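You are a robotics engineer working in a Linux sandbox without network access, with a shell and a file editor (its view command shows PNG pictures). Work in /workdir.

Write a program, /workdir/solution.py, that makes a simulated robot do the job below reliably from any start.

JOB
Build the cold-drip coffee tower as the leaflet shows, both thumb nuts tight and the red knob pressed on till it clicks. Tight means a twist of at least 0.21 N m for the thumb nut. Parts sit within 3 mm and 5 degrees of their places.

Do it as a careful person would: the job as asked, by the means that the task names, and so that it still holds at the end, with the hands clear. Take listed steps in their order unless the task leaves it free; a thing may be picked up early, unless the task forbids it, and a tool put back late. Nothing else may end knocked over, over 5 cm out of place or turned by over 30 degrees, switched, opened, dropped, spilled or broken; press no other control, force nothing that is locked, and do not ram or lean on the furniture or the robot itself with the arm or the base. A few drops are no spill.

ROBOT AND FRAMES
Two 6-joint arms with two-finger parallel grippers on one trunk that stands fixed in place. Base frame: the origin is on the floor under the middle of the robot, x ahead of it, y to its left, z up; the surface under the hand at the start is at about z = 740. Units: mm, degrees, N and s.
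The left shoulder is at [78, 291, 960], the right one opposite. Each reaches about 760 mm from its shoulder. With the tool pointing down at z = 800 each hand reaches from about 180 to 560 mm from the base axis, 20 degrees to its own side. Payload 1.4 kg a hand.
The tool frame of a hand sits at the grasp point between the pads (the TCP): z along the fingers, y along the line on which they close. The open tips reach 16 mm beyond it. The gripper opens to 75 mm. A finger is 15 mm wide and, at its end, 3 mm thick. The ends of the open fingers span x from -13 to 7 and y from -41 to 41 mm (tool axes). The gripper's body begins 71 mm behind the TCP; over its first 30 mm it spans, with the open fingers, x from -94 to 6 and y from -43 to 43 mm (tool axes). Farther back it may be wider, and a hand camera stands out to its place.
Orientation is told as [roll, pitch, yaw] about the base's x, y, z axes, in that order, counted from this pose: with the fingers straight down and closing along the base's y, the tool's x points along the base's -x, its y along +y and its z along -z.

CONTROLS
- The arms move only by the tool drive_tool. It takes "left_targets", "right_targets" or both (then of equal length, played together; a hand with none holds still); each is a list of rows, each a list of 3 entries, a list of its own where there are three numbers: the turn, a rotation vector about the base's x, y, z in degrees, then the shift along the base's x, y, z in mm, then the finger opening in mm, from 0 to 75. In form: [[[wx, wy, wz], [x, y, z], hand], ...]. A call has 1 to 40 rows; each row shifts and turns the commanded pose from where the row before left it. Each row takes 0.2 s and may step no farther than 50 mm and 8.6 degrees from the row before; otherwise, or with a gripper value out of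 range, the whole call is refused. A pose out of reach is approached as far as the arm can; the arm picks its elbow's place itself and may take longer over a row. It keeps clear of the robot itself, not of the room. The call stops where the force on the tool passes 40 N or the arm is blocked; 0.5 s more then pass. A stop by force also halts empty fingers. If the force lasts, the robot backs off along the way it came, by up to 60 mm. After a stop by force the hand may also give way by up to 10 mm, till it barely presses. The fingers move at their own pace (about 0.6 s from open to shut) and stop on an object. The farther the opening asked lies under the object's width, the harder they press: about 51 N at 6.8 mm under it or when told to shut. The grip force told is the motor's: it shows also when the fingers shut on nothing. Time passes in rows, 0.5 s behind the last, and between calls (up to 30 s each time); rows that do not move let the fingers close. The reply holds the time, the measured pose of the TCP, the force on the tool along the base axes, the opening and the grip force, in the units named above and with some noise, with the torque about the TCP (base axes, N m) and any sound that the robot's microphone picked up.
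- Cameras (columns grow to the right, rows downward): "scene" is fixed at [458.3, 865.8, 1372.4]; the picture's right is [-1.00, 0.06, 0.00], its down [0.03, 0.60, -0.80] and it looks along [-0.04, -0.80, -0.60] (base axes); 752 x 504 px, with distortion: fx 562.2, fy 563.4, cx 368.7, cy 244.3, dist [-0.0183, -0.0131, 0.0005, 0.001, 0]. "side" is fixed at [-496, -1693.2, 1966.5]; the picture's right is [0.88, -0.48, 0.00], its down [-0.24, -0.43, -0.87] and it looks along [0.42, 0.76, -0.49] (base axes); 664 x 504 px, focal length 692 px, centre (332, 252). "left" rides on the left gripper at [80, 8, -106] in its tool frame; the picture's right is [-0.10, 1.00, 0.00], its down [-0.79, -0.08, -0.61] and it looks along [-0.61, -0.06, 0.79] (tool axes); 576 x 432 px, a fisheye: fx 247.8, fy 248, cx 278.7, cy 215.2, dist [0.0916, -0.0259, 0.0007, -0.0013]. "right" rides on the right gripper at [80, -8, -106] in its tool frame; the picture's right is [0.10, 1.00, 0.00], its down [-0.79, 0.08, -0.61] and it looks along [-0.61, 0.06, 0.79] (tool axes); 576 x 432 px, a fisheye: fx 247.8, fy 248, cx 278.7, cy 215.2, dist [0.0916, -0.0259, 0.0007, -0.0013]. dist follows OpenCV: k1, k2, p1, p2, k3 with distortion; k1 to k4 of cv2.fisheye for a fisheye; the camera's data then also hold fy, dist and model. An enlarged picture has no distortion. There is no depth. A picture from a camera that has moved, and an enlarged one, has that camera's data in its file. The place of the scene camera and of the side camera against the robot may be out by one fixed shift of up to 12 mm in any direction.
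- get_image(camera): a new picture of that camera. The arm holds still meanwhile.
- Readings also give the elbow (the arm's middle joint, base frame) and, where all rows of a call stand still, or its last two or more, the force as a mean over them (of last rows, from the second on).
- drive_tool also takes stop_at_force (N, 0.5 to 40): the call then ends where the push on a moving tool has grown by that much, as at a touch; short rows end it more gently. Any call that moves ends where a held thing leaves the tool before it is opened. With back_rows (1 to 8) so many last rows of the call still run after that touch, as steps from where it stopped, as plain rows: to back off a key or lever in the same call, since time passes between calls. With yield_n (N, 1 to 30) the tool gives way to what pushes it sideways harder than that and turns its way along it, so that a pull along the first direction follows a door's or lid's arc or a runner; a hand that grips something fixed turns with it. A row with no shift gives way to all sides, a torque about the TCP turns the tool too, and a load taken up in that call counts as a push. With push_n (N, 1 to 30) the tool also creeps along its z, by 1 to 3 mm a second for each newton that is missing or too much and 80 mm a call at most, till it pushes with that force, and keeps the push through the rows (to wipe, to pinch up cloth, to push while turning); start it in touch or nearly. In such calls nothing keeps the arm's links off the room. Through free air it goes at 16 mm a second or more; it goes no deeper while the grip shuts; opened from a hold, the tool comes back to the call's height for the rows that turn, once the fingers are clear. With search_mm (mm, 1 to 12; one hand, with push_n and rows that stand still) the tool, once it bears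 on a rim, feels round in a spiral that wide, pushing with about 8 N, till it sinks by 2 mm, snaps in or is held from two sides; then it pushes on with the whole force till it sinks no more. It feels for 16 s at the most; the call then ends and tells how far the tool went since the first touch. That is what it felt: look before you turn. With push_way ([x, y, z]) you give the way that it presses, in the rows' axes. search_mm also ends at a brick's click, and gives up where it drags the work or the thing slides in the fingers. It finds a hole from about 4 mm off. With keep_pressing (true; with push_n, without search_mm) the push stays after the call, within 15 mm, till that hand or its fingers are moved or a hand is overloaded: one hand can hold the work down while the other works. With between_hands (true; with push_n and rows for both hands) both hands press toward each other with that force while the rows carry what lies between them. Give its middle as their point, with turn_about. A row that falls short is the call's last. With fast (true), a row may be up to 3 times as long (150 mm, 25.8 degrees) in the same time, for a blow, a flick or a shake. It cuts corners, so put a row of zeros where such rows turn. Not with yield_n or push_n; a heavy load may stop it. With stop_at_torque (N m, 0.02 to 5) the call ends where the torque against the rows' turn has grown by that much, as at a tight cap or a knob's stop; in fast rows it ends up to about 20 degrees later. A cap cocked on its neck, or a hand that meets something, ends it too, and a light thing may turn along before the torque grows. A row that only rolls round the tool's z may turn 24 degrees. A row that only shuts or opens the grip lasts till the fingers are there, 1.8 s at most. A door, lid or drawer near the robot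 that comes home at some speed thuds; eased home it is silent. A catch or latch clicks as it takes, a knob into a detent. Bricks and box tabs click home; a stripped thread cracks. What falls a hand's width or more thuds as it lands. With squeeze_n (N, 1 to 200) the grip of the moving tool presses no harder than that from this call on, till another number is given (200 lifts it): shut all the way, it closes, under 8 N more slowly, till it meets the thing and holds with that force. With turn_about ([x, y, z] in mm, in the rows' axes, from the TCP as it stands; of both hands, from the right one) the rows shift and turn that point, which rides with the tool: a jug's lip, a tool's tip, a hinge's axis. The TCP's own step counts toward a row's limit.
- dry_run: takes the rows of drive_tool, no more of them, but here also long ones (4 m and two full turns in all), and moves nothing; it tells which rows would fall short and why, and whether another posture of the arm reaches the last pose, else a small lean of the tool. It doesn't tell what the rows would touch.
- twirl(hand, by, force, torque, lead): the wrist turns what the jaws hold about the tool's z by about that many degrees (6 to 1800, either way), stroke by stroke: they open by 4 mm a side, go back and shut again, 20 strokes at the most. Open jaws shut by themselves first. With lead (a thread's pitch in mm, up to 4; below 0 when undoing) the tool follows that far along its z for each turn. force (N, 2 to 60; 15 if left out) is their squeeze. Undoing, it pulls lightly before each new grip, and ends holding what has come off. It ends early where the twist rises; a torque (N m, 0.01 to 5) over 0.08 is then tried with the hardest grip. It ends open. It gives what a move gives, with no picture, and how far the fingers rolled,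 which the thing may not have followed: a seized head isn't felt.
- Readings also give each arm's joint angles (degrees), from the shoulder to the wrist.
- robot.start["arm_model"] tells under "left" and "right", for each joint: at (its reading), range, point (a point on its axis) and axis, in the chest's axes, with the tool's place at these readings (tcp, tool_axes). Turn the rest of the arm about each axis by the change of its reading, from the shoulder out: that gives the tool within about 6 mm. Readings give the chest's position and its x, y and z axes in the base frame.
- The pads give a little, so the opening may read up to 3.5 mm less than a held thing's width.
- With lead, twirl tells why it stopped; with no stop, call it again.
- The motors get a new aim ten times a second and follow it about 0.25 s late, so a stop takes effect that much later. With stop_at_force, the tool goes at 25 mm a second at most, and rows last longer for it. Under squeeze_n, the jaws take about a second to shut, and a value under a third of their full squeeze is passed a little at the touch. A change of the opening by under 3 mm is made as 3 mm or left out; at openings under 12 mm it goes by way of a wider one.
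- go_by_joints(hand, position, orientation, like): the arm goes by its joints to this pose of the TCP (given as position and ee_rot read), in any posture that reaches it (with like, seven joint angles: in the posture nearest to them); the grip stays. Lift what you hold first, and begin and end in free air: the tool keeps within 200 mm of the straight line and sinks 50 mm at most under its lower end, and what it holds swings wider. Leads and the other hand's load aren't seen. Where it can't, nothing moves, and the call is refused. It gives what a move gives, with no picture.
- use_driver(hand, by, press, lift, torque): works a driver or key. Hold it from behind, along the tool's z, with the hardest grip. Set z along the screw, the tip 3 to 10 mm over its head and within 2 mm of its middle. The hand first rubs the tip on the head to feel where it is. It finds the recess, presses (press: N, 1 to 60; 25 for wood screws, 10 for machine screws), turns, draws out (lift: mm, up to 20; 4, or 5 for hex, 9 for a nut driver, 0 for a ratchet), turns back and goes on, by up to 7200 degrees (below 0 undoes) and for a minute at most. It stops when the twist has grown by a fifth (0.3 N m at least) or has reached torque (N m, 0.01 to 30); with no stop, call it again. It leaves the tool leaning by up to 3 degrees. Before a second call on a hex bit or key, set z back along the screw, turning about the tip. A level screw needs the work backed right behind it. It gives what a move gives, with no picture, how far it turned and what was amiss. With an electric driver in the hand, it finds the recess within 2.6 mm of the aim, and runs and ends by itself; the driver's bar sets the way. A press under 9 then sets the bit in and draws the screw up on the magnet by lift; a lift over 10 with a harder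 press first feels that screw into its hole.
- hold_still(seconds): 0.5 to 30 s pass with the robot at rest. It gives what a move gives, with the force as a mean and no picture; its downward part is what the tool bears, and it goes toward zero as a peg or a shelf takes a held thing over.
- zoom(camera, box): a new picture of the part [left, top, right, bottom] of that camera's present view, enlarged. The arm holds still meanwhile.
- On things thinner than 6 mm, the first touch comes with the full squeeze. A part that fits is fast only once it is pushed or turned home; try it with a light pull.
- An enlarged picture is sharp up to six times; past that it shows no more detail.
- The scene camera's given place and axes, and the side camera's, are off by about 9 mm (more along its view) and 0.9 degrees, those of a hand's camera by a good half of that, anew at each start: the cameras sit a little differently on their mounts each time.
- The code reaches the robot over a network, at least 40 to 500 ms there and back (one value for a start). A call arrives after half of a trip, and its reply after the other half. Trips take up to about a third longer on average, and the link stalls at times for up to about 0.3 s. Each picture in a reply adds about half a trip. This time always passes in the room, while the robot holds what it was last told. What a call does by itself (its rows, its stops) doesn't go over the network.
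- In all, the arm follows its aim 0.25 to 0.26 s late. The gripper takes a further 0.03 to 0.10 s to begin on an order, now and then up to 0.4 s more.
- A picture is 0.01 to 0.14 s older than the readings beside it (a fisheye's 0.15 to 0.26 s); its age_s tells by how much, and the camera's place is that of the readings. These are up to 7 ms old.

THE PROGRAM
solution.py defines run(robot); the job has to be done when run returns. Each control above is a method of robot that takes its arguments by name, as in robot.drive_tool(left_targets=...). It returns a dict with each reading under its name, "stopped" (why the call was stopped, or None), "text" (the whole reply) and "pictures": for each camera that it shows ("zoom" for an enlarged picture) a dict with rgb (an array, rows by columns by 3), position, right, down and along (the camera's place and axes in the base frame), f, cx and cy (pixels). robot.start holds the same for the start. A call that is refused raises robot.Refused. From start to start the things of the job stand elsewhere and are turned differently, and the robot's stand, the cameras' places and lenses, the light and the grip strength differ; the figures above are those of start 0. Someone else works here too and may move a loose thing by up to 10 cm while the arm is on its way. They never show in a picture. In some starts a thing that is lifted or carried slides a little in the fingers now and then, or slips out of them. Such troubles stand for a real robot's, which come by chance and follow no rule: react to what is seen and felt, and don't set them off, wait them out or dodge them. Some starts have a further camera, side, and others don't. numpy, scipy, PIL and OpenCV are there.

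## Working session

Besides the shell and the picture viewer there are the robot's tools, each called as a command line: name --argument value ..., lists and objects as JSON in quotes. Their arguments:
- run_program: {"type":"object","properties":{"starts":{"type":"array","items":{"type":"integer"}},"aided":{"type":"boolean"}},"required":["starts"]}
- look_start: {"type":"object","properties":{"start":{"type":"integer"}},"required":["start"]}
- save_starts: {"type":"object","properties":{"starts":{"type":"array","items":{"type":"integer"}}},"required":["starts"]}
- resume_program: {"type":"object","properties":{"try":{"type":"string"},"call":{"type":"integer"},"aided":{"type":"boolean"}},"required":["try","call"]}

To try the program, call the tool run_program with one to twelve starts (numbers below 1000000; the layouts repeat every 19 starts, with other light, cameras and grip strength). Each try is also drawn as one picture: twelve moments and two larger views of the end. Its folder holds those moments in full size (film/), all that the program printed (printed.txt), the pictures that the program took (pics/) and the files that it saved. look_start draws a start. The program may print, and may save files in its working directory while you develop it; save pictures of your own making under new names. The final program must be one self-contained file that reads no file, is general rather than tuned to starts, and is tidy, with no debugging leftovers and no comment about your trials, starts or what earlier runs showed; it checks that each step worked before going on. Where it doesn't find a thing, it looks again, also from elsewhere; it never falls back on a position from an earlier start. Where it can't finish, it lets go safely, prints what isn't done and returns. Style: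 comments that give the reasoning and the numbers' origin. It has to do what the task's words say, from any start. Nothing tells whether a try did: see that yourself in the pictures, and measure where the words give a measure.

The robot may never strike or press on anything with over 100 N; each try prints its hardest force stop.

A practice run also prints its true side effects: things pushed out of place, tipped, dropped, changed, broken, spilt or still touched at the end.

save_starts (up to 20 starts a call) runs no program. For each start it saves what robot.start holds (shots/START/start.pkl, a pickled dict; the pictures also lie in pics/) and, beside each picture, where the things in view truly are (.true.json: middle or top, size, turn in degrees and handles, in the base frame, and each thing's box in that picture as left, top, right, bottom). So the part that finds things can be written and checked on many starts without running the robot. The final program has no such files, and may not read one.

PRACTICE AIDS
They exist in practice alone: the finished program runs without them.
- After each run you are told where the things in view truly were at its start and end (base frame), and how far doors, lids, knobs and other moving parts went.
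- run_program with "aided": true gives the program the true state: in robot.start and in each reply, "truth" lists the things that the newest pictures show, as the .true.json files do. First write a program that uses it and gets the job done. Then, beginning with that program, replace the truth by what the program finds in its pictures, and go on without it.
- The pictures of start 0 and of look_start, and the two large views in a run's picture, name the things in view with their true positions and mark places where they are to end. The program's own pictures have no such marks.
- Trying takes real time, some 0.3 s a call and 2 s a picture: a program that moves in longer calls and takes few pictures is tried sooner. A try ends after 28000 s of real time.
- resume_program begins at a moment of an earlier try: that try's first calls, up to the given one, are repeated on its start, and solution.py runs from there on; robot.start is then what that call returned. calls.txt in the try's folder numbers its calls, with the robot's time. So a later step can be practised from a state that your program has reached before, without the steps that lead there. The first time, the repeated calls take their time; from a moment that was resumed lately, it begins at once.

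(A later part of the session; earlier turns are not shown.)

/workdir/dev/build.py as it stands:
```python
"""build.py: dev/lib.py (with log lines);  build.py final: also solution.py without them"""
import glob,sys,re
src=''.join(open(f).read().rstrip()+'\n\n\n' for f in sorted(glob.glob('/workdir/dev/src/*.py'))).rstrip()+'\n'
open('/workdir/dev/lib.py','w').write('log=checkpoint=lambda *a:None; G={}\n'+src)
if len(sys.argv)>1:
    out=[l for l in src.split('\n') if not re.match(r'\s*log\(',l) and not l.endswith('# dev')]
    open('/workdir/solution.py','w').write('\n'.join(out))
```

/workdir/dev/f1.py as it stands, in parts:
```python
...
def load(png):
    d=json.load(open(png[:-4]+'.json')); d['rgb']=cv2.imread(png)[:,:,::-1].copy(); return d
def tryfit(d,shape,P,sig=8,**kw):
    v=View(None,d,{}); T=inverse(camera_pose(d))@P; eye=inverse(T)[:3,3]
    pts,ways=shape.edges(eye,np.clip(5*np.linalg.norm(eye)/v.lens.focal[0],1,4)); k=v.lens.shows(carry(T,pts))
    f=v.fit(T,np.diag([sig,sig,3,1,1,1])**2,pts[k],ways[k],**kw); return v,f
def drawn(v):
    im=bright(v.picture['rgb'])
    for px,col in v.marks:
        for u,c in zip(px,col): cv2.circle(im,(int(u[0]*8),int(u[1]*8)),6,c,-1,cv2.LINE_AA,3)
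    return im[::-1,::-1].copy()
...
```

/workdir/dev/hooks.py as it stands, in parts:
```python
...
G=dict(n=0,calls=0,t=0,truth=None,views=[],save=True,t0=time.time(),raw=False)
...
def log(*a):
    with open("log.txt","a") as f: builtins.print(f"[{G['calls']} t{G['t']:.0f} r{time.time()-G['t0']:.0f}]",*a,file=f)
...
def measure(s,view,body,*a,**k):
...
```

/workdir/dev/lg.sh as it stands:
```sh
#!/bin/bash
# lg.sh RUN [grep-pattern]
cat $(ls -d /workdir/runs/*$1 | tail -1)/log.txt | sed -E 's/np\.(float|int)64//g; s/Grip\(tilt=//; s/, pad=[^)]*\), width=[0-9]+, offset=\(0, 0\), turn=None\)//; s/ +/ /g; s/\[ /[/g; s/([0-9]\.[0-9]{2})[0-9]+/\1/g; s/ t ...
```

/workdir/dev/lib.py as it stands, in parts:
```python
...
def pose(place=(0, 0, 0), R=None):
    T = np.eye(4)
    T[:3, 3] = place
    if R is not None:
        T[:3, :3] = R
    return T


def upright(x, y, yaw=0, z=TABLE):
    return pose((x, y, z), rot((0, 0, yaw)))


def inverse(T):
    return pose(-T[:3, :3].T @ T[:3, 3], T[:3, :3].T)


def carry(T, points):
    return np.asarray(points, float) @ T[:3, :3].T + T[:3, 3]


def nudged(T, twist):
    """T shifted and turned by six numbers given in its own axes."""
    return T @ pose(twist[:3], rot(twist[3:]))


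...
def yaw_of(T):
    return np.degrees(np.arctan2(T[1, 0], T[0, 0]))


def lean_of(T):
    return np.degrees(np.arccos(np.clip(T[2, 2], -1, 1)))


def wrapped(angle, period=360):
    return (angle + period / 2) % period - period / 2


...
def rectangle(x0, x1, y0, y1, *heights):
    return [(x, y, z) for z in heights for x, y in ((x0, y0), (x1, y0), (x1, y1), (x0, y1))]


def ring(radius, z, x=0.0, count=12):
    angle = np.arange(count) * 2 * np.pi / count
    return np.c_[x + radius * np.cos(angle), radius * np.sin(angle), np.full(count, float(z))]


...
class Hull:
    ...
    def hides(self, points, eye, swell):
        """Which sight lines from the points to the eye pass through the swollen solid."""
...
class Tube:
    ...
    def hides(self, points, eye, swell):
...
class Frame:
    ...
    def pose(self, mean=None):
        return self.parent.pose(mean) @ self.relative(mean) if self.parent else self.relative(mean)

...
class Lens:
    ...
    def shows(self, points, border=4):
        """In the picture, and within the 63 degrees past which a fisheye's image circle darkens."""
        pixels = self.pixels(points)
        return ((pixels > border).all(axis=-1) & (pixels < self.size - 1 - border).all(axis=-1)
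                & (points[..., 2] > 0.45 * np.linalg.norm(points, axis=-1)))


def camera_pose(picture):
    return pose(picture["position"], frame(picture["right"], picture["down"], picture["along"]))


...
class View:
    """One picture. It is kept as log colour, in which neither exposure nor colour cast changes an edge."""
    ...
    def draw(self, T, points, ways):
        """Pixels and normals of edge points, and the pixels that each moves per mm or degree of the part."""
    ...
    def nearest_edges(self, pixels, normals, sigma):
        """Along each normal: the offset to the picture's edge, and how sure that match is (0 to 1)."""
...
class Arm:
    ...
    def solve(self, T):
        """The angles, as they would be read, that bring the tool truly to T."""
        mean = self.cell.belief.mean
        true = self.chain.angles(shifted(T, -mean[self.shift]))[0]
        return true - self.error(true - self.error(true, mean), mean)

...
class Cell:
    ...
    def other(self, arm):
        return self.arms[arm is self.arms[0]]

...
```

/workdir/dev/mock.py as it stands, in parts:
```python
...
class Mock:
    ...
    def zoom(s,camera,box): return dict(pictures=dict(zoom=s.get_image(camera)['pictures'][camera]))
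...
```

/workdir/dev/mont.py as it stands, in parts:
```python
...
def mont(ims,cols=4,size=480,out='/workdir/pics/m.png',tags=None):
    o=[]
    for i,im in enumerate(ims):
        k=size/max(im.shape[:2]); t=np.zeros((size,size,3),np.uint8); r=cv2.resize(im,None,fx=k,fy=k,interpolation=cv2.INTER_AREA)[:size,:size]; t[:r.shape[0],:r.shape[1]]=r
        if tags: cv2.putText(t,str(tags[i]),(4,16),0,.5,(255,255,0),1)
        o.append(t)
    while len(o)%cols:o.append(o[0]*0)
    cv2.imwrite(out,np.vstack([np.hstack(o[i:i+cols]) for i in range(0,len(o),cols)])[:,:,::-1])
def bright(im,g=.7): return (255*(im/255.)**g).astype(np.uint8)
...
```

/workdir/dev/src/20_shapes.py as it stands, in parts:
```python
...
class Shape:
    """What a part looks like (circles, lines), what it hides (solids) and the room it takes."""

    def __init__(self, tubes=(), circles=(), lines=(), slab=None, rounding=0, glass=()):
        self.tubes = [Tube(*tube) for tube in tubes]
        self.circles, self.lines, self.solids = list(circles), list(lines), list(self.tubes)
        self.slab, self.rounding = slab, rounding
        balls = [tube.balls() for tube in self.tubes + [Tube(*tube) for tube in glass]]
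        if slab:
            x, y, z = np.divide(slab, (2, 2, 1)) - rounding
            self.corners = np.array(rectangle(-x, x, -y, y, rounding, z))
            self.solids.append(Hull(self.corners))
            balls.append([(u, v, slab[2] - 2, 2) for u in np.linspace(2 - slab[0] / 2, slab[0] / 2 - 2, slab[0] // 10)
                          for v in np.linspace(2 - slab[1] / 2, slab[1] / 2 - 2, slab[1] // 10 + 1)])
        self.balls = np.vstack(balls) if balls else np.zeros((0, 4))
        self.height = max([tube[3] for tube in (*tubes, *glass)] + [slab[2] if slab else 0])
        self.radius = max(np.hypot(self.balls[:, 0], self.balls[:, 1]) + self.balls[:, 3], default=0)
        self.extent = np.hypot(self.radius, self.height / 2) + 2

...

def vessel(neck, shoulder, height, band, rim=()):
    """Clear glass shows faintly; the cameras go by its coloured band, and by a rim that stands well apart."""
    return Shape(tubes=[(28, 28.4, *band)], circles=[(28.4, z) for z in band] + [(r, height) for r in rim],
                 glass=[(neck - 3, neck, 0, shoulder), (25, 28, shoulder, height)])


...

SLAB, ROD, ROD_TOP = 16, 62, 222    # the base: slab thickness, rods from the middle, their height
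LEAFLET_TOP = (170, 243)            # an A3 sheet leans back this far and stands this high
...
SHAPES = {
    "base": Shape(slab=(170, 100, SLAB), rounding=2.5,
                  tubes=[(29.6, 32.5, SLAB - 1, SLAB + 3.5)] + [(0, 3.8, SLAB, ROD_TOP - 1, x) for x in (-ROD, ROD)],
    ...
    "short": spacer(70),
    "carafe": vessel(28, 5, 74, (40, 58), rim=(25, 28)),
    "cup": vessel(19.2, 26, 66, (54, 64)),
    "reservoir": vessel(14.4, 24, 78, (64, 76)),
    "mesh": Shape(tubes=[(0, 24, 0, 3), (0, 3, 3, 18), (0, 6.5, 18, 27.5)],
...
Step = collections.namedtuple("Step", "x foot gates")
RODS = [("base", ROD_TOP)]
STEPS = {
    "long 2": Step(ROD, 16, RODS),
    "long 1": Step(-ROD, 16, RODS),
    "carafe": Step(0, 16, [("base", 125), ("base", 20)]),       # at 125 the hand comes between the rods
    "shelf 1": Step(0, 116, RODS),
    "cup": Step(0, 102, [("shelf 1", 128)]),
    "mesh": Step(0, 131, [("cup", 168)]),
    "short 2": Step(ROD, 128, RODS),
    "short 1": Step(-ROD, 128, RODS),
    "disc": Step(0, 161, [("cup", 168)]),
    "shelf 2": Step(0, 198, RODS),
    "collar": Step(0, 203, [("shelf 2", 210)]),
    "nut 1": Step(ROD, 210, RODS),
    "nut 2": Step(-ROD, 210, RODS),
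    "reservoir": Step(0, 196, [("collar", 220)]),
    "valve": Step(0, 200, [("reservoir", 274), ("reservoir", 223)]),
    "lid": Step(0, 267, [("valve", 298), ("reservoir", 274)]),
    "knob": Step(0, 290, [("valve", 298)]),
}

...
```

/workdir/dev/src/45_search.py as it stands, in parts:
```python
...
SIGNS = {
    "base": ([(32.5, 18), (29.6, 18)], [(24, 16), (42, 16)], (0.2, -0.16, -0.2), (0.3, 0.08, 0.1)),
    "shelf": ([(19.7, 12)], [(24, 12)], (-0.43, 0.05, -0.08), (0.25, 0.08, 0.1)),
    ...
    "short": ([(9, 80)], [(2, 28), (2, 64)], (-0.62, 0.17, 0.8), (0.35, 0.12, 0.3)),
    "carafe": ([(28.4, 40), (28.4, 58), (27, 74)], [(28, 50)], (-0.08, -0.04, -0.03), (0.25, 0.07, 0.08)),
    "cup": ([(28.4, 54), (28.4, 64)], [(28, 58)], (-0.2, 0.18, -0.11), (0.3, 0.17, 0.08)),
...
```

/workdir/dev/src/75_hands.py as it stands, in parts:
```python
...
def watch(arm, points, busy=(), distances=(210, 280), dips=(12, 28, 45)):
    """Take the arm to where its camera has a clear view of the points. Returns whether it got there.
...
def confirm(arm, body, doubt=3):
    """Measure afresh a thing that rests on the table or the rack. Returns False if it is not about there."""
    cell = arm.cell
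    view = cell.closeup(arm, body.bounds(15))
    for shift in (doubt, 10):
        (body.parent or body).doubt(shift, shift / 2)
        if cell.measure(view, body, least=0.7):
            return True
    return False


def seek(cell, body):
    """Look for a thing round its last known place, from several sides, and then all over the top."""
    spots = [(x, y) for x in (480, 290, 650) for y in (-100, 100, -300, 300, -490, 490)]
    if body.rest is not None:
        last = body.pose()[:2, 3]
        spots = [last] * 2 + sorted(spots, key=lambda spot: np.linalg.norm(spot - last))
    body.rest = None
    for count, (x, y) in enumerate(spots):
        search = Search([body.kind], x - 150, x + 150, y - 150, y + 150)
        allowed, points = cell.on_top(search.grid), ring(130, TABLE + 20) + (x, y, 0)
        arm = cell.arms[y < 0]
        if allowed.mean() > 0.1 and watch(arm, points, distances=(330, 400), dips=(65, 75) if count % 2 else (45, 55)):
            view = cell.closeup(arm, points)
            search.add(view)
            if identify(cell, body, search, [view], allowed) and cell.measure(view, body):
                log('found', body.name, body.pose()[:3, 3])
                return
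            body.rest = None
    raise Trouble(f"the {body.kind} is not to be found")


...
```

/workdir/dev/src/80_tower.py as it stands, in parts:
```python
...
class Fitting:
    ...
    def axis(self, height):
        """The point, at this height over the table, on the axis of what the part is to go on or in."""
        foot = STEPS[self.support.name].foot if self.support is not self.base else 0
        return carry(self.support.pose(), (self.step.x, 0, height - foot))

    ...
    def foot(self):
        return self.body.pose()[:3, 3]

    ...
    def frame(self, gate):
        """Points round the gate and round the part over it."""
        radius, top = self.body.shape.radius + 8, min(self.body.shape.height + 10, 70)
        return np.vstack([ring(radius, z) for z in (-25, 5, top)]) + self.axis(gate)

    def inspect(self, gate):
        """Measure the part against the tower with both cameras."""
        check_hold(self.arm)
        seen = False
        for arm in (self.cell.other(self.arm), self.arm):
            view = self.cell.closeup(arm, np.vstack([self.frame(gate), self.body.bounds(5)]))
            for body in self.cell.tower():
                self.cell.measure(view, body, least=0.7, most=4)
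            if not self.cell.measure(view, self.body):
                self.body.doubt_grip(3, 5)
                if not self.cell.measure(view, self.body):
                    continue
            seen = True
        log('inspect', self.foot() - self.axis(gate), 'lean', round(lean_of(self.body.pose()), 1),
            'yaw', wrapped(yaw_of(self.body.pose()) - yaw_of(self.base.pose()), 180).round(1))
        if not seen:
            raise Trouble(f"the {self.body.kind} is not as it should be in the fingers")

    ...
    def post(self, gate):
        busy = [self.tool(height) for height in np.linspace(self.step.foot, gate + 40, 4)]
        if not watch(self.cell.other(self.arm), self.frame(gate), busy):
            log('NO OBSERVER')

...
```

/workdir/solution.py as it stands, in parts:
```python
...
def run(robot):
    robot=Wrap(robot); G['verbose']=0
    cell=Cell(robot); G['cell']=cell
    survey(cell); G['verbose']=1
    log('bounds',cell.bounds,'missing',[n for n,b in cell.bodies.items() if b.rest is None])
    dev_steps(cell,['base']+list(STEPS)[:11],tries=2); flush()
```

```bash
cd /workdir; python3 - <<'E'
import sys; sys.path.insert(0,'dev')
from f1 import *
ims=[]
for r,xy in (('015_start10',(549,39)),('015_start0',(263,16))):
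    d=load(sorted(glob.glob(f'runs/{r}/pics/*zoom.png'))[-1]); ims.append(bright(d['rgb'])[::-1,::-1].copy())
    v,f=tryfit(d,SHAPES['carafe'],upright(*xy)); ims.append(drawn(v)); print(f[2],G['tw'])
mont(ims,cols=2,size=640)
E
```

```text
0.54513275582993 [ 0.42  9.82 -5.19  3.09  2.72 -0.  ]
0.6578441876507621 [14.18  5.38  0.44 -1.33 -2.7   0.03]
```

View /workdir/pics/m.png

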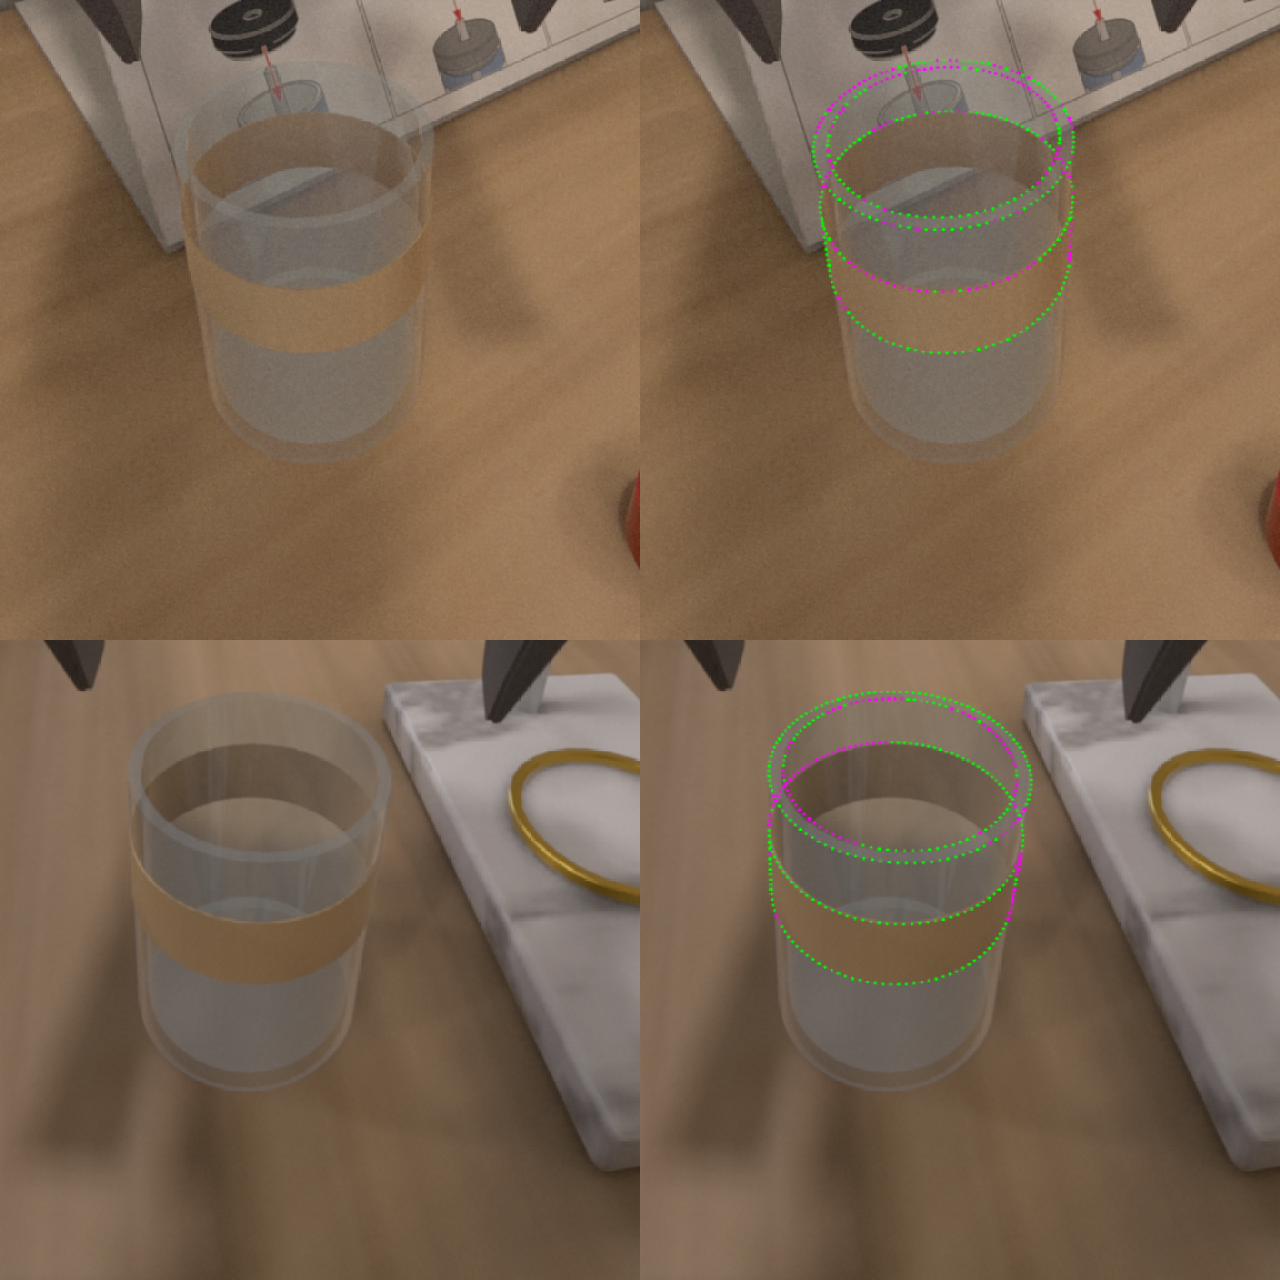

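```bash
cd /workdir; cat > dev/dim8.py <<'E'
"""calibrate circles of a round part from close-ups: calib(list of (picture,T), circles, fixed, occluder)"""
import sys; sys.path.insert(0,'/workdir/dev')
from f1 import *
def calib(items,circles,prior,shape,sig0=5):
    circles=np.array(circles,float); c0=circles.copy(); views=[View(None,d,{}) for d,T in items]; Ts=[T.copy() for d,T in items]; n=len(items); m=len(circles)
    for sigma in np.geomspace(sig0,1,12):
        A=[];B=[];W=[];Q=[[] for _ in circles]
        for i,v in enumerate(views):
            eye=inverse(Ts[i])[:3,3]; v.marks=[]
            for j,(r,z) in enumerate(circles):
                p=ring(r,z,count=90); w=np.cross((0,0,1),ring(1,0,count=90)); k=v.lens.shows(carry(Ts[i],p))&~shape.hides(p,eye,-0.45)
                if k.sum()<3: continue
                p,w=p[k],w[k]; px,nr,sl=v.draw(Ts[i],p,w); off,sure=v.nearest_edges(px,nr,sigma)
                a=np.zeros((len(p),6*n+2*m)); a[:,6*i:6*i+6]=sl; a[:,6*n+2*j]=(sl[:,:2]*p[:,:2]).sum(1)/r; a[:,6*n+2*j+1]=sl[:,2]
                A.append(a);B.append(off);W.append(sure); Q[j].append(sure.mean()); v.marks.append((px,[(0,255,0) if s>.5 else (255,0,255) for s in sure]))
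        A,B,W=np.vstack(A),np.concatenate(B),np.concatenate(W)
        P=np.r_[np.full(6*n,1/10**2),1/np.square(prior).ravel()]; x0=np.r_[np.zeros(6*n),(c0-circles).ravel()]
        x=np.linalg.solve((A.T*W)@A+np.diag(P),(A.T*W)@B+P*x0)
        Ts=[nudged(T,x[6*i:6*i+6]) for i,T in enumerate(Ts)]; circles+=x[6*n:].reshape(-1,2)
    for c,q in zip(circles,Q): print(c,np.round(q,2)[:10])
    return views,circles
if __name__=='__main__':
    items=[]
    for r,xy in (('015_start10',(549,39)),('015_start0',(263,16))):
        d=load(sorted(glob.glob(f'runs/{r}/pics/*zoom.png'))[-1]); v,f=tryfit(d,SHAPES['carafe'],upright(*xy))
        items.append((d,nudged(inverse(camera_pose(d))@upright(*xy),G['tw'])))
    views,c=calib(items,[(28,74),(25,74),(28.2,58),(28.2,40),(28,0),(25,4)],[(.01,.01),(1,.01),(1,2),(1,2),(.01,.01),(1,2)],SHAPES['carafe'],8)
    mont([drawn(v) for v in views],cols=2,size=640)
E
python3 dev/dim8.py
```

```text
[28. 74.] [0.62 0.92]
[25.41 74.  ] [0.68 0.88]
[27.96 57.57] [0.89 0.97]
[28.17 39.02] [0.86 0.83]
[28.01  0.01] [0.72 0.79]
[25.62  3.46] [0.82 0.88]
```

View /workdir/pics/m.png

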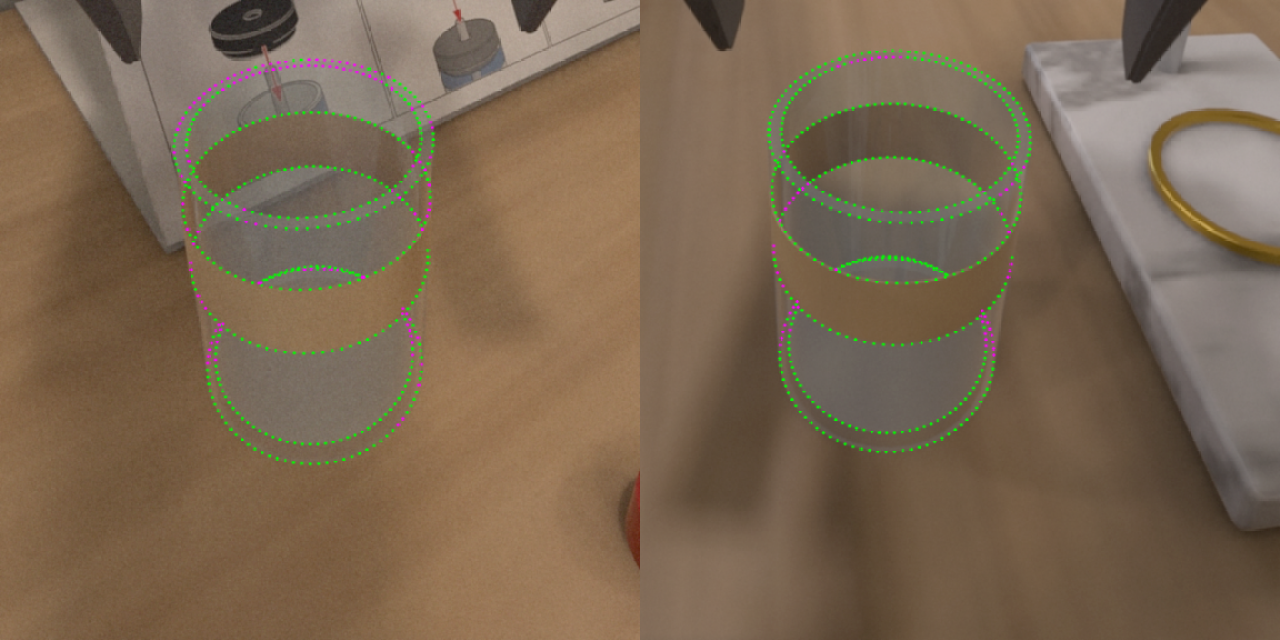

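```bash
cd /workdir; python3 - <<'E'
import re
def sub(f,a,b,n=1):
    p='dev/src/'+f; s=open(p).read(); assert s.count(a)>=1,(f,a); open(p,'w').write(s.replace(a,b))
sub('20_shapes.py','slab=None, rounding=0, glass=()):','slab=None, rounding=0, feet=0, glass=()):')
sub('20_shapes.py','rectangle(-x, x, -y, y, rounding, z))','rectangle(-x, x, -y, y, feet + rounding, z))')
sub('20_shapes.py','''def vessel(neck, shoulder, height, band, rim=()):
    """Clear glass shows faintly; the cameras go by its coloured band, and by a rim that stands well apart."""
    return Shape(tubes=[(28, 28.4, *band)], circles=[(28.4, z) for z in band] + [(r, height) for r in rim],
                 glass=[(neck - 3, neck, 0, shoulder), (25, 28, shoulder, height)])
''','''def vessel(neck, shoulder, height, band, circles=()):
    """Clear glass shows faintly and hides nothing; the cameras go mostly by its coloured band."""
    radius, low, high = band
    return Shape(tubes=[(radius - 0.1, radius, low + 0.8, high - 0.8)], circles=[(radius, low), (radius, high), *circles],
                 glass=[(neck - 3, neck, 0, shoulder), (25, 28, shoulder, height)])
''')
sub('20_shapes.py','SLAB, ROD, ROD_TOP = 16, 62, 222    # the base: slab thickness, rods from the middle, their height','SLAB, ROD, ROD_TOP = 17.5, 62, 223.5    # the base: its slab\'s top, rods from the middle, their top')
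sub('20_shapes.py','rounding=2.5,','rounding=2.5, feet=1.5,')
sub('20_shapes.py','vessel(28, 5, 74, (40, 58), rim=(25, 28))','vessel(28, 5, 74, (28.1, 39, 57.5), [(28, 74), (25.5, 74), (25.5, 3.5)])')
sub('20_shapes.py','66, (54, 64))','66, (28.4, 54, 64))')
sub('20_shapes.py','78, (64, 76))','78, (28.4, 64, 76))')
s=open('dev/src/20_shapes.py').read()
a=s.index('STEPS = {'); b=s.index('}',a)
new='''STEPS = {
    "long 2": Step(ROD, SLAB, RODS),
    "long 1": Step(-ROD, SLAB, RODS),
    "carafe": Step(0, SLAB, [("base", 125), ("base", 21.5)]),       # at 125 the hand comes between the rods
    "shelf 1": Step(0, 117.5, RODS),
    "cup": Step(0, 103.5, [("shelf 1", 129.5)]),
    "mesh": Step(0, 132.5, [("cup", 169.5)]),
    "short 2": Step(ROD, 129.5, RODS),
    "short 1": Step(-ROD, 129.5, RODS),
    "disc": Step(0, 162.5, [("cup", 169.5)]),
    "shelf 2": Step(0, 199.5, RODS),
    "collar": Step(0, 204.5, [("shelf 2", 211.5)]),
    "nut 1": Step(ROD, 211.5, RODS),
    "nut 2": Step(-ROD, 211.5, RODS),
    "reservoir": Step(0, 197.5, [("collar", 221.5)]),
    "valve": Step(0, 201.5, [("reservoir", 275.5), ("reservoir", 224.5)]),
    "lid": Step(0, 268.5, [("valve", 299.5), ("reservoir", 275.5)]),
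    "knob": Step(0, 291.5, [("valve", 299.5)]),
'''
open('dev/src/20_shapes.py','w').write(s[:a]+new+s[b:])
sub('45_search.py','[(32.5, 18), (29.6, 18)], [(24, 16), (42, 16)]','[(32.5, 19.5), (29.6, 19.5)], [(24, 17.5), (42, 17.5)]')
sub('45_search.py','[(28.4, 40), (28.4, 58), (27, 74)]','[(28.1, 39), (28.1, 57.5), (27, 74)]')
sub('75_hands.py','cell.arms[y < 0]','cell.arms[int(y < 0)]')
sub('80_tower.py','''        log('inspect', self.foot() - self.axis(gate), 'lean', round(lean_of(self.body.pose()), 1),
            'yaw', wrapped(yaw_of(self.body.pose()) - yaw_of(self.base.pose()), 180).round(1))''','''        log('inspect', self.foot() - self.axis(gate), 'lean', round(lean_of(self.body.pose()), 1), 'yaw', wrapped(yaw_of(self.body.pose()) - yaw_of(self.base.pose()), 180).round(1))''')
sub('80_tower.py','''        if not watch(self.cell.other(self.arm), self.frame(gate), busy):
            log('NO OBSERVER')''','''        log('observer', watch(self.cell.other(self.arm), self.frame(gate), busy))  # dev''')
sub('75_hands.py','if cell.measure(view, body, least=0.7):','if cell.measure(view, body, least=0.6):')
E
python3 dev/build.py
sed -i "s/G\['verbose'\]=1/G['verbose']=1; G['raw']=True/" solution.py; cat solution.py; df -h /workdir | tail -1; du -sh runs
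```

```text
import sys; sys.path.insert(0,'/workdir/dev')
from hooks import *
def run(robot):
    robot=Wrap(robot); G['verbose']=0
    cell=Cell(robot); G['cell']=cell
    survey(cell); G['verbose']=1; G['raw']=True
    log('bounds',cell.bounds,'missing',[n for n,b in cell.bodies.items() if b.rest is None])
    dev_steps(cell,['base']+list(STEPS)[:11],tries=2); flush()
/dev/vda        252G  2.9G   79G   4% /
1.3G	runs
```

run_program --starts '[0,10,3]' --aided true

```text
start 0: the program ran to its end; ended at 163 s after 109 calls; force stops 0; side effects: none; picture: runs/016_start0/film.png
truly, at the start (base frame, mm): dripper base middle [381.0, 41.0, 852.0], turned -92.0 degrees; long spacer middle [570.0, 311.0, 800.0], turned -67.0 degrees; short spacer middle [609.0, 219.0, 785.0], turned -67.0 degrees; walnut shelf middle [433.0, 332.0, 746.0], turned -93.0 degrees; long spacer middle [589.0, 265.0, 800.0], turned -67.0 degrees; short spacer middle [628.0, 173.0, 785.0], turned -67.0 degrees; walnut shelf middle [212.0, 304.0, 746.0], turned 80.0 degrees; coffee carafe middle [263.0, 16.0, 777.0], turned 3.0 degrees; filter cup middle [350.0, -361.0, 773.0], turned -100.0 degrees; mesh filter middle [255.0, -249.0, 754.0], turned -115.0 degrees; shower disc middle [488.0, -273.0, 748.0], turned -101.0 degrees; seat collar middle [476.0, -358.0, 748.0], turned -3.0 degrees; water reservoir middle [442.0, -139.0, 779.0], turned -32.0 degrees; valve rod middle [648.0, 127.0, 799.0], turned -67.0 degrees; reservoir lid middle [339.0, -104.0, 748.0], turned 123.0 degrees; thumb nut middle [660.0, 437.0, 747.0], turned 158.0 degrees
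truly, at the end (base frame, mm): dripper base middle [285.0, -13.0, 852.0], turned -90.0 degrees; long spacer middle [570.0, 311.0, 800.0], turned -67.0 degrees; short spacer middle [609.0, 219.0, 785.0], turned -67.0 degrees; walnut shelf middle [433.0, 332.0, 746.0], turned -93.0 degrees; long spacer middle [589.0, 265.0, 800.0], turned -67.0 degrees; short spacer middle [628.0, 173.0, 785.0], turned -67.0 degrees; walnut shelf middle [212.0, 304.0, 746.0], turned 80.0 degrees; coffee carafe middle [494.0, -58.0, 777.0], turned -42.0 degrees; filter cup middle [350.0, -361.0, 773.0], turned -100.0 degrees; mesh filter middle [255.0, -249.0, 754.0], turned -115.0 degrees; shower disc middle [488.0, -273.0, 748.0], turned -101.0 degrees; seat collar middle [476.0, -358.0, 748.0], turned -3.0 degrees; water reservoir middle [442.0, -139.0, 779.0], turned -32.0 degrees; valve rod middle [648.0, 127.0, 799.0], turned -67.0 degrees; reservoir lid middle [374.0, -211.0, 748.0], turned 93.0 degrees; thumb nut middle [660.0, 437.0, 747.0], turned 158.0 degrees

start 10: the program ran to its end; ended at 239 s after 146 calls; force stops 0; side effects: none; picture: runs/016_start10/film.png
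truly, at the start (base frame, mm): dripper base middle [370.0, 101.0, 852.0], turned -78.0 degrees; long spacer middle [540.0, 449.0, 800.0], turned -90.0 degrees; short spacer middle [540.0, 349.0, 785.0], turned -90.0 degrees; walnut shelf middle [450.0, 339.0, 746.0], turned -84.0 degrees; long spacer middle [540.0, 399.0, 800.0], turned -90.0 degrees; short spacer middle [541.0, 299.0, 785.0], turned -90.0 degrees; walnut shelf middle [335.0, 333.0, 746.0], turned -115.0 degrees; coffee carafe middle [549.0, 39.0, 777.0], turned -107.0 degrees; filter cup middle [530.0, 177.0, 773.0], turned 0.0 degrees; mesh filter middle [367.0, -320.0, 754.0], turned 64.0 degrees; shower disc middle [324.0, -67.0, 748.0], turned -115.0 degrees; seat collar middle [475.0, -82.0, 748.0], turned -43.0 degrees; water reservoir middle [508.0, -237.0, 779.0], turned -83.0 degrees; valve rod middle [541.0, 249.0, 799.0], turned -90.0 degrees; reservoir lid middle [365.0, -213.0, 748.0], turned 52.0 degrees; thumb nut middle [467.0, 516.0, 747.0], turned -89.0 degrees
truly, at the end (base frame, mm): dripper base middle [286.0, 1.0, 852.0], turned -86.0 degrees; long spacer middle [290.0, -61.0, 808.0], turned -168.0 degrees; short spacer middle [540.0, 349.0, 785.0], turned -89.0 degrees; walnut shelf middle [450.0, 339.0, 746.0], turned -84.0 degrees; long spacer middle [282.0, 63.0, 808.0], turned 146.0 degrees; short spacer middle [541.0, 299.0, 785.0], turned -89.0 degrees; walnut shelf middle [335.0, 333.0, 746.0], turned -115.0 degrees; coffee carafe middle [549.0, 39.0, 777.0], turned -107.0 degrees; filter cup middle [530.0, 177.0, 773.0], turned 0.0 degrees; mesh filter middle [367.0, -320.0, 754.0], turned 64.0 degrees; shower disc middle [404.0, -119.0, 748.0], turned -131.0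 degrees; seat collar middle [475.0, -82.0, 748.0], turned -43.0 degrees; water reservoir middle [508.0, -237.0, 779.0], turned -83.0 degrees; valve rod middle [541.0, 249.0, 799.0], turned -89.0 degrees; reservoir lid middle [365.0, -213.0, 748.0], turned 52.0 degrees; thumb nut middle [467.0, 516.0, 747.0], turned -89.0 degrees

start 3: the program ran to its end; ended at 337 s after 200 calls; force stops 0; side effects: cd base is still touched; picture: runs/016_start3/film.png
truly, at the start (base frame, mm): dripper base middle [457.0, -13.0, 852.0], turned -141.0 degrees; long spacer middle [539.0, 344.0, 800.0], turned -85.0 degrees; short spacer middle [548.0, 244.0, 785.0], turned -85.0 degrees; walnut shelf middle [429.0, 205.0, 746.0], turned -89.0 degrees; long spacer middle [543.0, 294.0, 800.0], turned -85.0 degrees; short spacer middle [553.0, 194.0, 785.0], turned -85.0 degrees; walnut shelf middle [329.0, 180.0, 746.0], turned -78.0 degrees; coffee carafe middle [661.0, -37.0, 777.0], turned 98.0 degrees; filter cup middle [286.0, -162.0, 773.0], turned 16.0 degrees; mesh filter middle [410.0, -328.0, 754.0], turned 124.0 degrees; shower disc middle [446.0, -227.0, 748.0], turned -89.0 degrees; seat collar middle [497.0, -477.0, 748.0], turned 137.0 degrees; water reservoir middle [505.0, -371.0, 779.0], turned -70.0 degrees; valve rod middle [557.0, 144.0, 799.0], turned -85.0 degrees; reservoir lid middle [336.0, -427.0, 748.0], turned -134.0 degrees; thumb nut middle [283.0, 19.0, 747.0], turned -13.0 degrees
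truly, at the end (base frame, mm): dripper base middle [281.0, -6.0, 852.0], turned -87.0 degrees; long spacer middle [285.0, -68.0, 808.0], turned -144.0 degrees; short spacer middle [548.0, 244.0, 785.0], turned -85.0 degrees; walnut shelf middle [429.0, 205.0, 746.0], turned -89.0 degrees; long spacer middle [279.0, 56.0, 808.0], turned 141.0 degrees; short spacer middle [553.0, 194.0, 785.0], turned -85.0 degrees; walnut shelf middle [329.0, 180.0, 746.0], turned -78.0 degrees; coffee carafe middle [282.0, -6.0, 795.0], turned 129.0 degrees; filter cup middle [286.0, -162.0, 773.0], turned 16.0 degrees; mesh filter middle [410.0, -328.0, 754.0], turned 124.0 degrees; shower disc middle [446.0, -227.0, 748.0], turned -89.0 degrees; seat collar middle [497.0, -477.0, 748.0], turned 137.0 degrees; water reservoir middle [505.0, -371.0, 779.0], turned -70.0 degrees; valve rod middle [557.0, 144.0, 799.0], turned -85.0 degrees; reservoir lid middle [336.0, -427.0, 748.0], turned -134.0 degrees; thumb nut middle [476.0, -147.0, 747.0], turned -58.0 degrees
```

```bash
cd /workdir; dev/lg.sh 016_start0 | tail -32; echo; dev/lg.sh 016_start10 | tail -22; echo;  dev/lg.sh 016_start3 | tail -62
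```

```text
[60 r127] take miss [0.17 0.16 1.58]
[62 r129] closed 54.0 [-0.19 0.95 -0.96 0.19 -1.03 -0.83]
[65 r138] v 41 R carafe ok q0.63 s1.4 n546 d[1.9 0.3 1.4] [0.2 -0.8 0. ]
[69 r144] set down at [499.73 -41.28 737.97] 0.76
[72 r147] v 42 R carafe ok q0.73 s1.8 n527 d[-3.4 0.9 -0.1] [0.4 -0.1 -0.1]
[72 r150] relocate lid [347.08 -93.9 ] [380. -200.] 0.0 23.63 right (32, tip=8.5, (45), (15))
[74 r156] v 43 R lid ok q0.83 s2.0 n512 d[-2.7 3.3 -1.8] [-0. 0.6 -1.4]
[77 r159] v 44 R lid ok q0.80 s1.8 n493 d[-1.4 0.1 -1.6] [-0.1 0.3 0.1]
[78 r159] take miss [0.8 -0.35 -7.23]
[79 r160] take miss [-0.29 -1.69 -1.04]
[80 r161] take miss [0.27 0.11 -0.24]
[81 r162] closed 54.0 [-0.11 -0.11 0.34 0.04 -0.94 -0.42]
[84 r167] v 45 R lid ok q0.88 s0.8 n422 d[1.7 -0. 0.6] [-0. -0.5 0. ]
[87 r171] STOPPED drive_tool stopped in row 6 (right hand): the force on the tool changed by as much as was asked; the commanded pose now lies on the row's line, as far a
[87 r171] set down at [383.07 -198.13 738.5 ] 0.37
[90 r174] v 46 R lid ok q0.85 s1.4 n509 d[-3.3 -0.6 -1.5] [-0.1 0.6 0. ]
[93 r179] v 47 L base ok q0.91 s1.8 n473 d[-4.4 -0.1 1.8] [0.1 0.3 -0.2]
[94 r180] v 48 R base ok q0.80 s4.0 n399 d[11. -0.9 5.7] [-0.1 -1.1 0.4]
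[97 r183] v 49 L base ok q0.89 s1.9 n115 d[-1.4 1.9 1.1] [-0.1 0.1 0. ]
[98 r183] v 50 R base ok q0.96 s1.4 n119 d[-1.5 0.1 -0.8] [0. 0.2 -0.1]
[103 r188] rods [7.8, 7.8]
[104 r193] moved [array([295. , 60.49]), array([295.91, -62.72])] [7.8, 8.1]
[107 r196] v 51 L base ok q0.89 s1.8 n416 d[-6.4 2.4 0.6] [0.1 0.2 -0.1]
[108 r197] v 52 R base ok q0.87 s3.1 n306 d[5.9 4.5 3.2] [0.5 -0.7 0.3]
[108 r197] DONE base [293.25 -4.35 851.25] truth [([285.0, -13.0, 852.0], -90.0, 0)] base [([285.0, -13.0, 852.0], -90.0, 0)]
[108 r197] CP long 2
[108 r198] plan long 2 18.4 left (68, tip=73, (0), (-90))
[109 r202] TROUBLE long 2 the left arm finds no way
[109 r202] CP long 2
[109 r202] plan long 2 18.4 left (68, tip=73, (0), (-90))
[109 r204] TROUBLE long 2 the left arm finds no way
[109 r204] CP trouble

[136 r245] v 61 R long 1 ok q0.95 s1.6 n122 d[-0.5 0.7 0.3] [0. -0. 0.1]
[137 r246] v 62 L base ok q0.84 s0.9 n22 d[-0.1 0.4 0. ] [0. 0. -0.]
[137 r246] v 62 L long 1 ok q0.89 s0.8 n114 d[0.1 0. -0.2] [0. 0. -0.]
[137 r246] inspect [0.17 -0.24 -1.52] lean 0.2 yaw 27.0
[138 r247] down [-0.09 0.3 -5.49] [-0.3, 1.3, -0.9]
[139 r248] v 63 R base ok q0.92 s0.4 n28 d[0.1 0.3 0. ] [0. -0. 0.]
[139 r248] v 63 R long 1 ok q0.94 s0.7 n125 d[0.1 0.4 -0.2] [0. -0.1 0. ]
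[140 r249] v 64 L base ok q0.90 s1.0 n22 d[-0. 0.5 -0. ] [0.1 0. -0. ]
[140 r249] v 64 L long 1 ok q0.93 s0.3 n116 d[0.1 0. 0.1] [-0. -0. -0.]
[140 r249] inspect [0.23 -0.49 -4.84] lean 0.5 yaw 27.0
[140 r249] CP gates
[142 r259] lowered [1.3 0.4 0.6] [-0.4, 0.2, 1.3]
[143 r260] STOPPED drive_tool stopped in row 4 (left hand): the force on the tool changed by as much as was asked; the commanded pose now lies on the row's line, as far a
[143 r260] seated [0.91 -0.06 0.36] [-2.4, 4.4, 3.6]
[145 r262] DONE long 1 [294.47 -64.35 807.5 ] truth [([290.0, -61.0, 808.0], -168.0, 0), ([282.0, 63.0, 808.0], 146.0, 0)] base [([286.0, 1.0, 852.0], -86.0, 0)]
[145 r262] CP carafe
[145 r262] plan carafe 12.4 left (25, tip=60, (-30), (0))
[146 r265] TROUBLE carafe the left arm finds no way
[146 r265] CP carafe
[146 r265] plan carafe 12.4 left (25, tip=60, (-30), (0))
[146 r266] TROUBLE carafe the left arm finds no way
[146 r266] CP trouble

[173 r309] v 67 R carafe ok q0.78 s1.2 n310 d[1.4 -0.6 -1.9] [0.1 -0.1 -0. ]
[174 r310] v 68 L base ok q0.76 s2.6 n379 d[-2.6 0.6 1.2] [-0.1 0.2 0.5]
[174 r310] v 68 L long 2 ok q0.95 s3.0 n97 d[0.5 0.7 0.1] [0.1 -0.3 0.4]
[174 r310] v 68 L long 1 ok q0.97 s3.8 n108 d[-0.3 -1.2 0.2] [0.3 -0.3 0.3]
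[174 r310] v 68 L carafe ok q0.62 s2.9 n481 d[0.1 -0. 1.1] [-0.1 -0.1 0. ]
[174 r310] inspect [4.83 -1.8 15.77] lean 0.1 yaw 86.6
[177 r314] v 69 R base BAD q0.48 s1.9 n280 d[-0.2 1. -0.6] [0.1 0.1 -0.1]
[177 r314] v 69 R long 2 BAD q0.89 s4.0 n129 d[-1.6 0.8 -1.9] [0.1 0.3 0.1]
[177 r314] v 69 R long 1 BAD q0.96 s4.6 n40 d[-2.3 -1.1 -0.9] [0.1 0.1 0.2]
[177 r314] v 69 R carafe ok q0.75 s1.0 n301 d[0. 0.2 0.5] [0. 0. -0.]
[178 r315] v 70 L base ok q0.89 s1.4 n347 d[-0.1 0.1 0.2] [0. -0. 0.3]
[178 r315] v 70 L long 2 ok q0.98 s1.5 n100 d[0.1 0. -0.2] [-0. -0.1 0.1]
[178 r315] v 70 L long 1 ok q1.00 s1.1 n120 d[-0.1 -0.2 -0.1] [-0. 0. 0.]
[178 r315] v 70 L carafe ok q0.65 s0.7 n519 d[-0.1 0. 0.1] [-0. -0. -0.]
[178 r315] inspect [0.14 -1.34 6.17] lean 0.2 yaw 87.3
[179 r317] centre [-0.01 0.14 3.04]
[180 r318] down [-0.48 -0.43 -3.65] [0.7, -0.1, -0.4]
[181 r319] v 71 R base BAD q0.44 s3.5 n328 d[-1.3 1.2 -1.4] [0.2 0.2 -0. ]
[181 r319] v 71 R long 2 BAD q0.88 s4.2 n117 d[-1.7 0.8 -2. ] [0.2 0.3 0.1]
[181 r319] v 71 R long 1 BAD q0.97 s4.5 n45 d[-2.3 -1. -1. ] [0.1 0.1 0.1]
[181 r319] v 71 R carafe ok q0.76 s1.4 n290 d[-0.1 -0.5 -0.7] [-0.1 -0. -0. ]
[182 r320] v 72 L base ok q0.88 s1.4 n318 d[0.1 0.3 -0.1] [0.1 -0. 0.1]
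[182 r320] v 72 L long 2 ok q0.99 s0.7 n103 d[0.1 -0. -0.1] [-0. -0. 0.]
[182 r321] v 72 L long 1 ok q0.99 s1.1 n110 d[-0.1 -0.1 -0. ] [0. -0. 0.]
[182 r321] v 72 L carafe ok q0.65 s0.9 n544 d[0. 0. 0.3] [-0. -0. -0.]
[182 r321] inspect [-0.27 -0.77 -3.37] lean 0.8 yaw 87.2
[183 r325] lowered [0.14 1.18 0.82] [-0.3, 0.2, 0.6]
[184 r332] observer True
[187 r336] v 73 R base BAD q0.63 s3.1 n449 d[1.9 5.9 -0.1] [0.1 -0.4 1. ]
[187 r336] v 73 R long 2 ok q0.85 s2.6 n76 d[1.8 7.7 0.1] [0.5 -0.3 0.6]
[187 r336] v 73 R long 1 ok q0.98 s3.5 n112 d[0.2 -2.2 -0.2] [-0.2 0.1 0.8]
[187 r336] v 73 R carafe ok q0.77 s1.1 n274 d[-0.6 0.5 0.6] [0.1 0.1 -0. ]
[188 r338] v 74 L base BAD q0.64 s2.3 n341 d[1.4 0.2 0.1] [0. -0.1 0. ]
[188 r338] v 74 L long 2 ok q0.94 s3.4 n93 d[2.2 0.2 0.2] [0. -0.3 -0. ]
[188 r338] v 74 L long 1 ok q0.92 s3.4 n90 d[-0.4 0.7 0.3] [0.1 0. -0.1]
[188 r338] v 74 L carafe ok q0.73 s0.4 n526 d[0. -0. -0.] [-0. -0. -0.]
[188 r338] inspect [0.31 -2.34 3.94] lean 0.4 yaw 87.4
[189 r340] centre [0.56 -2.4 4.96]
[190 r341] centre [-0.81 0.67 2.81]
[191 r342] centre [-1.01 0.79 2.33]
[192 r344] centre [-0.2 0.08 2.72]
[193 r346] down [0.06 1.42 -3.08] [-1.4, 1.9, 5.2]
[194 r347] v 75 R base ok q0.71 s1.4 n451 d[-0.1 0.2 -0.1] [-0. -0.1 0.1]
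[194 r348] v 75 R long 2 ok q0.84 s1.5 n71 d[-0.3 -0.2 0. ] [0. -0. -0.1]
[194 r348] v 75 R long 1 ok q0.97 s0.9 n106 d[-0.1 -0.1 -0. ] [-0.1 0. 0. ]
[194 r348] v 75 R carafe ok q0.74 s1.5 n288 d[-0.8 0.4 0.3] [0. 0.3 -0. ]
[195 r349] v 76 L base ok q0.71 s2.8 n369 d[0.9 -0.4 0.1] [-0. -0.1 0.1]
[195 r349] v 76 L long 2 ok q1.00 s3.2 n81 d[0.3 0.3 0.2] [0.1 0. 0.1]
[195 r349] v 76 L long 1 ok q1.00 s2.3 n69 d[0.1 -0.3 -0. ] [-0. 0. 0.1]
[195 r349] v 76 L carafe ok q0.71 s1.6 n538 d[0.1 0. -0.2] [-0. -0.2 -0. ]
[195 r349] inspect [-0.36 0.25 -2.69] lean 1.1 yaw 87.2
[195 r349] CP gates
[196 r351] lowered [0.17 0.97 -0.67] [-1.3, -0.9, 5.9]
[197 r354] seated [0.05 1.18 0.42] [-2.5, 1.0, 9.8]
[199 r358] DONE carafe [285.6 -1.02 794.5 ] truth [([282.0, -6.0, 795.0], 129.0, 0)] base [([281.0, -6.0, 852.0], -87.0, 0)]
[199 r358] CP shelf 1
[199 r358] plan shelf 1 15.7 left (25, tip=2.5, pad=(1.5, 0, 12), width=56, offset=(0, 0), turn=0), (-76.98), (-86.41))
[200 r368] TROUBLE shelf 1 the left arm finds no way
[200 r368] CP shelf 1
[200 r368] plan shelf 1 15.7 left (25, tip=2.5, pad=(1.5, 0, 12), width=56, offset=(0, 0), turn=0), (-76.98), (-86.41))
[200 r369] TROUBLE shelf 1 the left arm finds no way
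[200 r369] CP trouble
```

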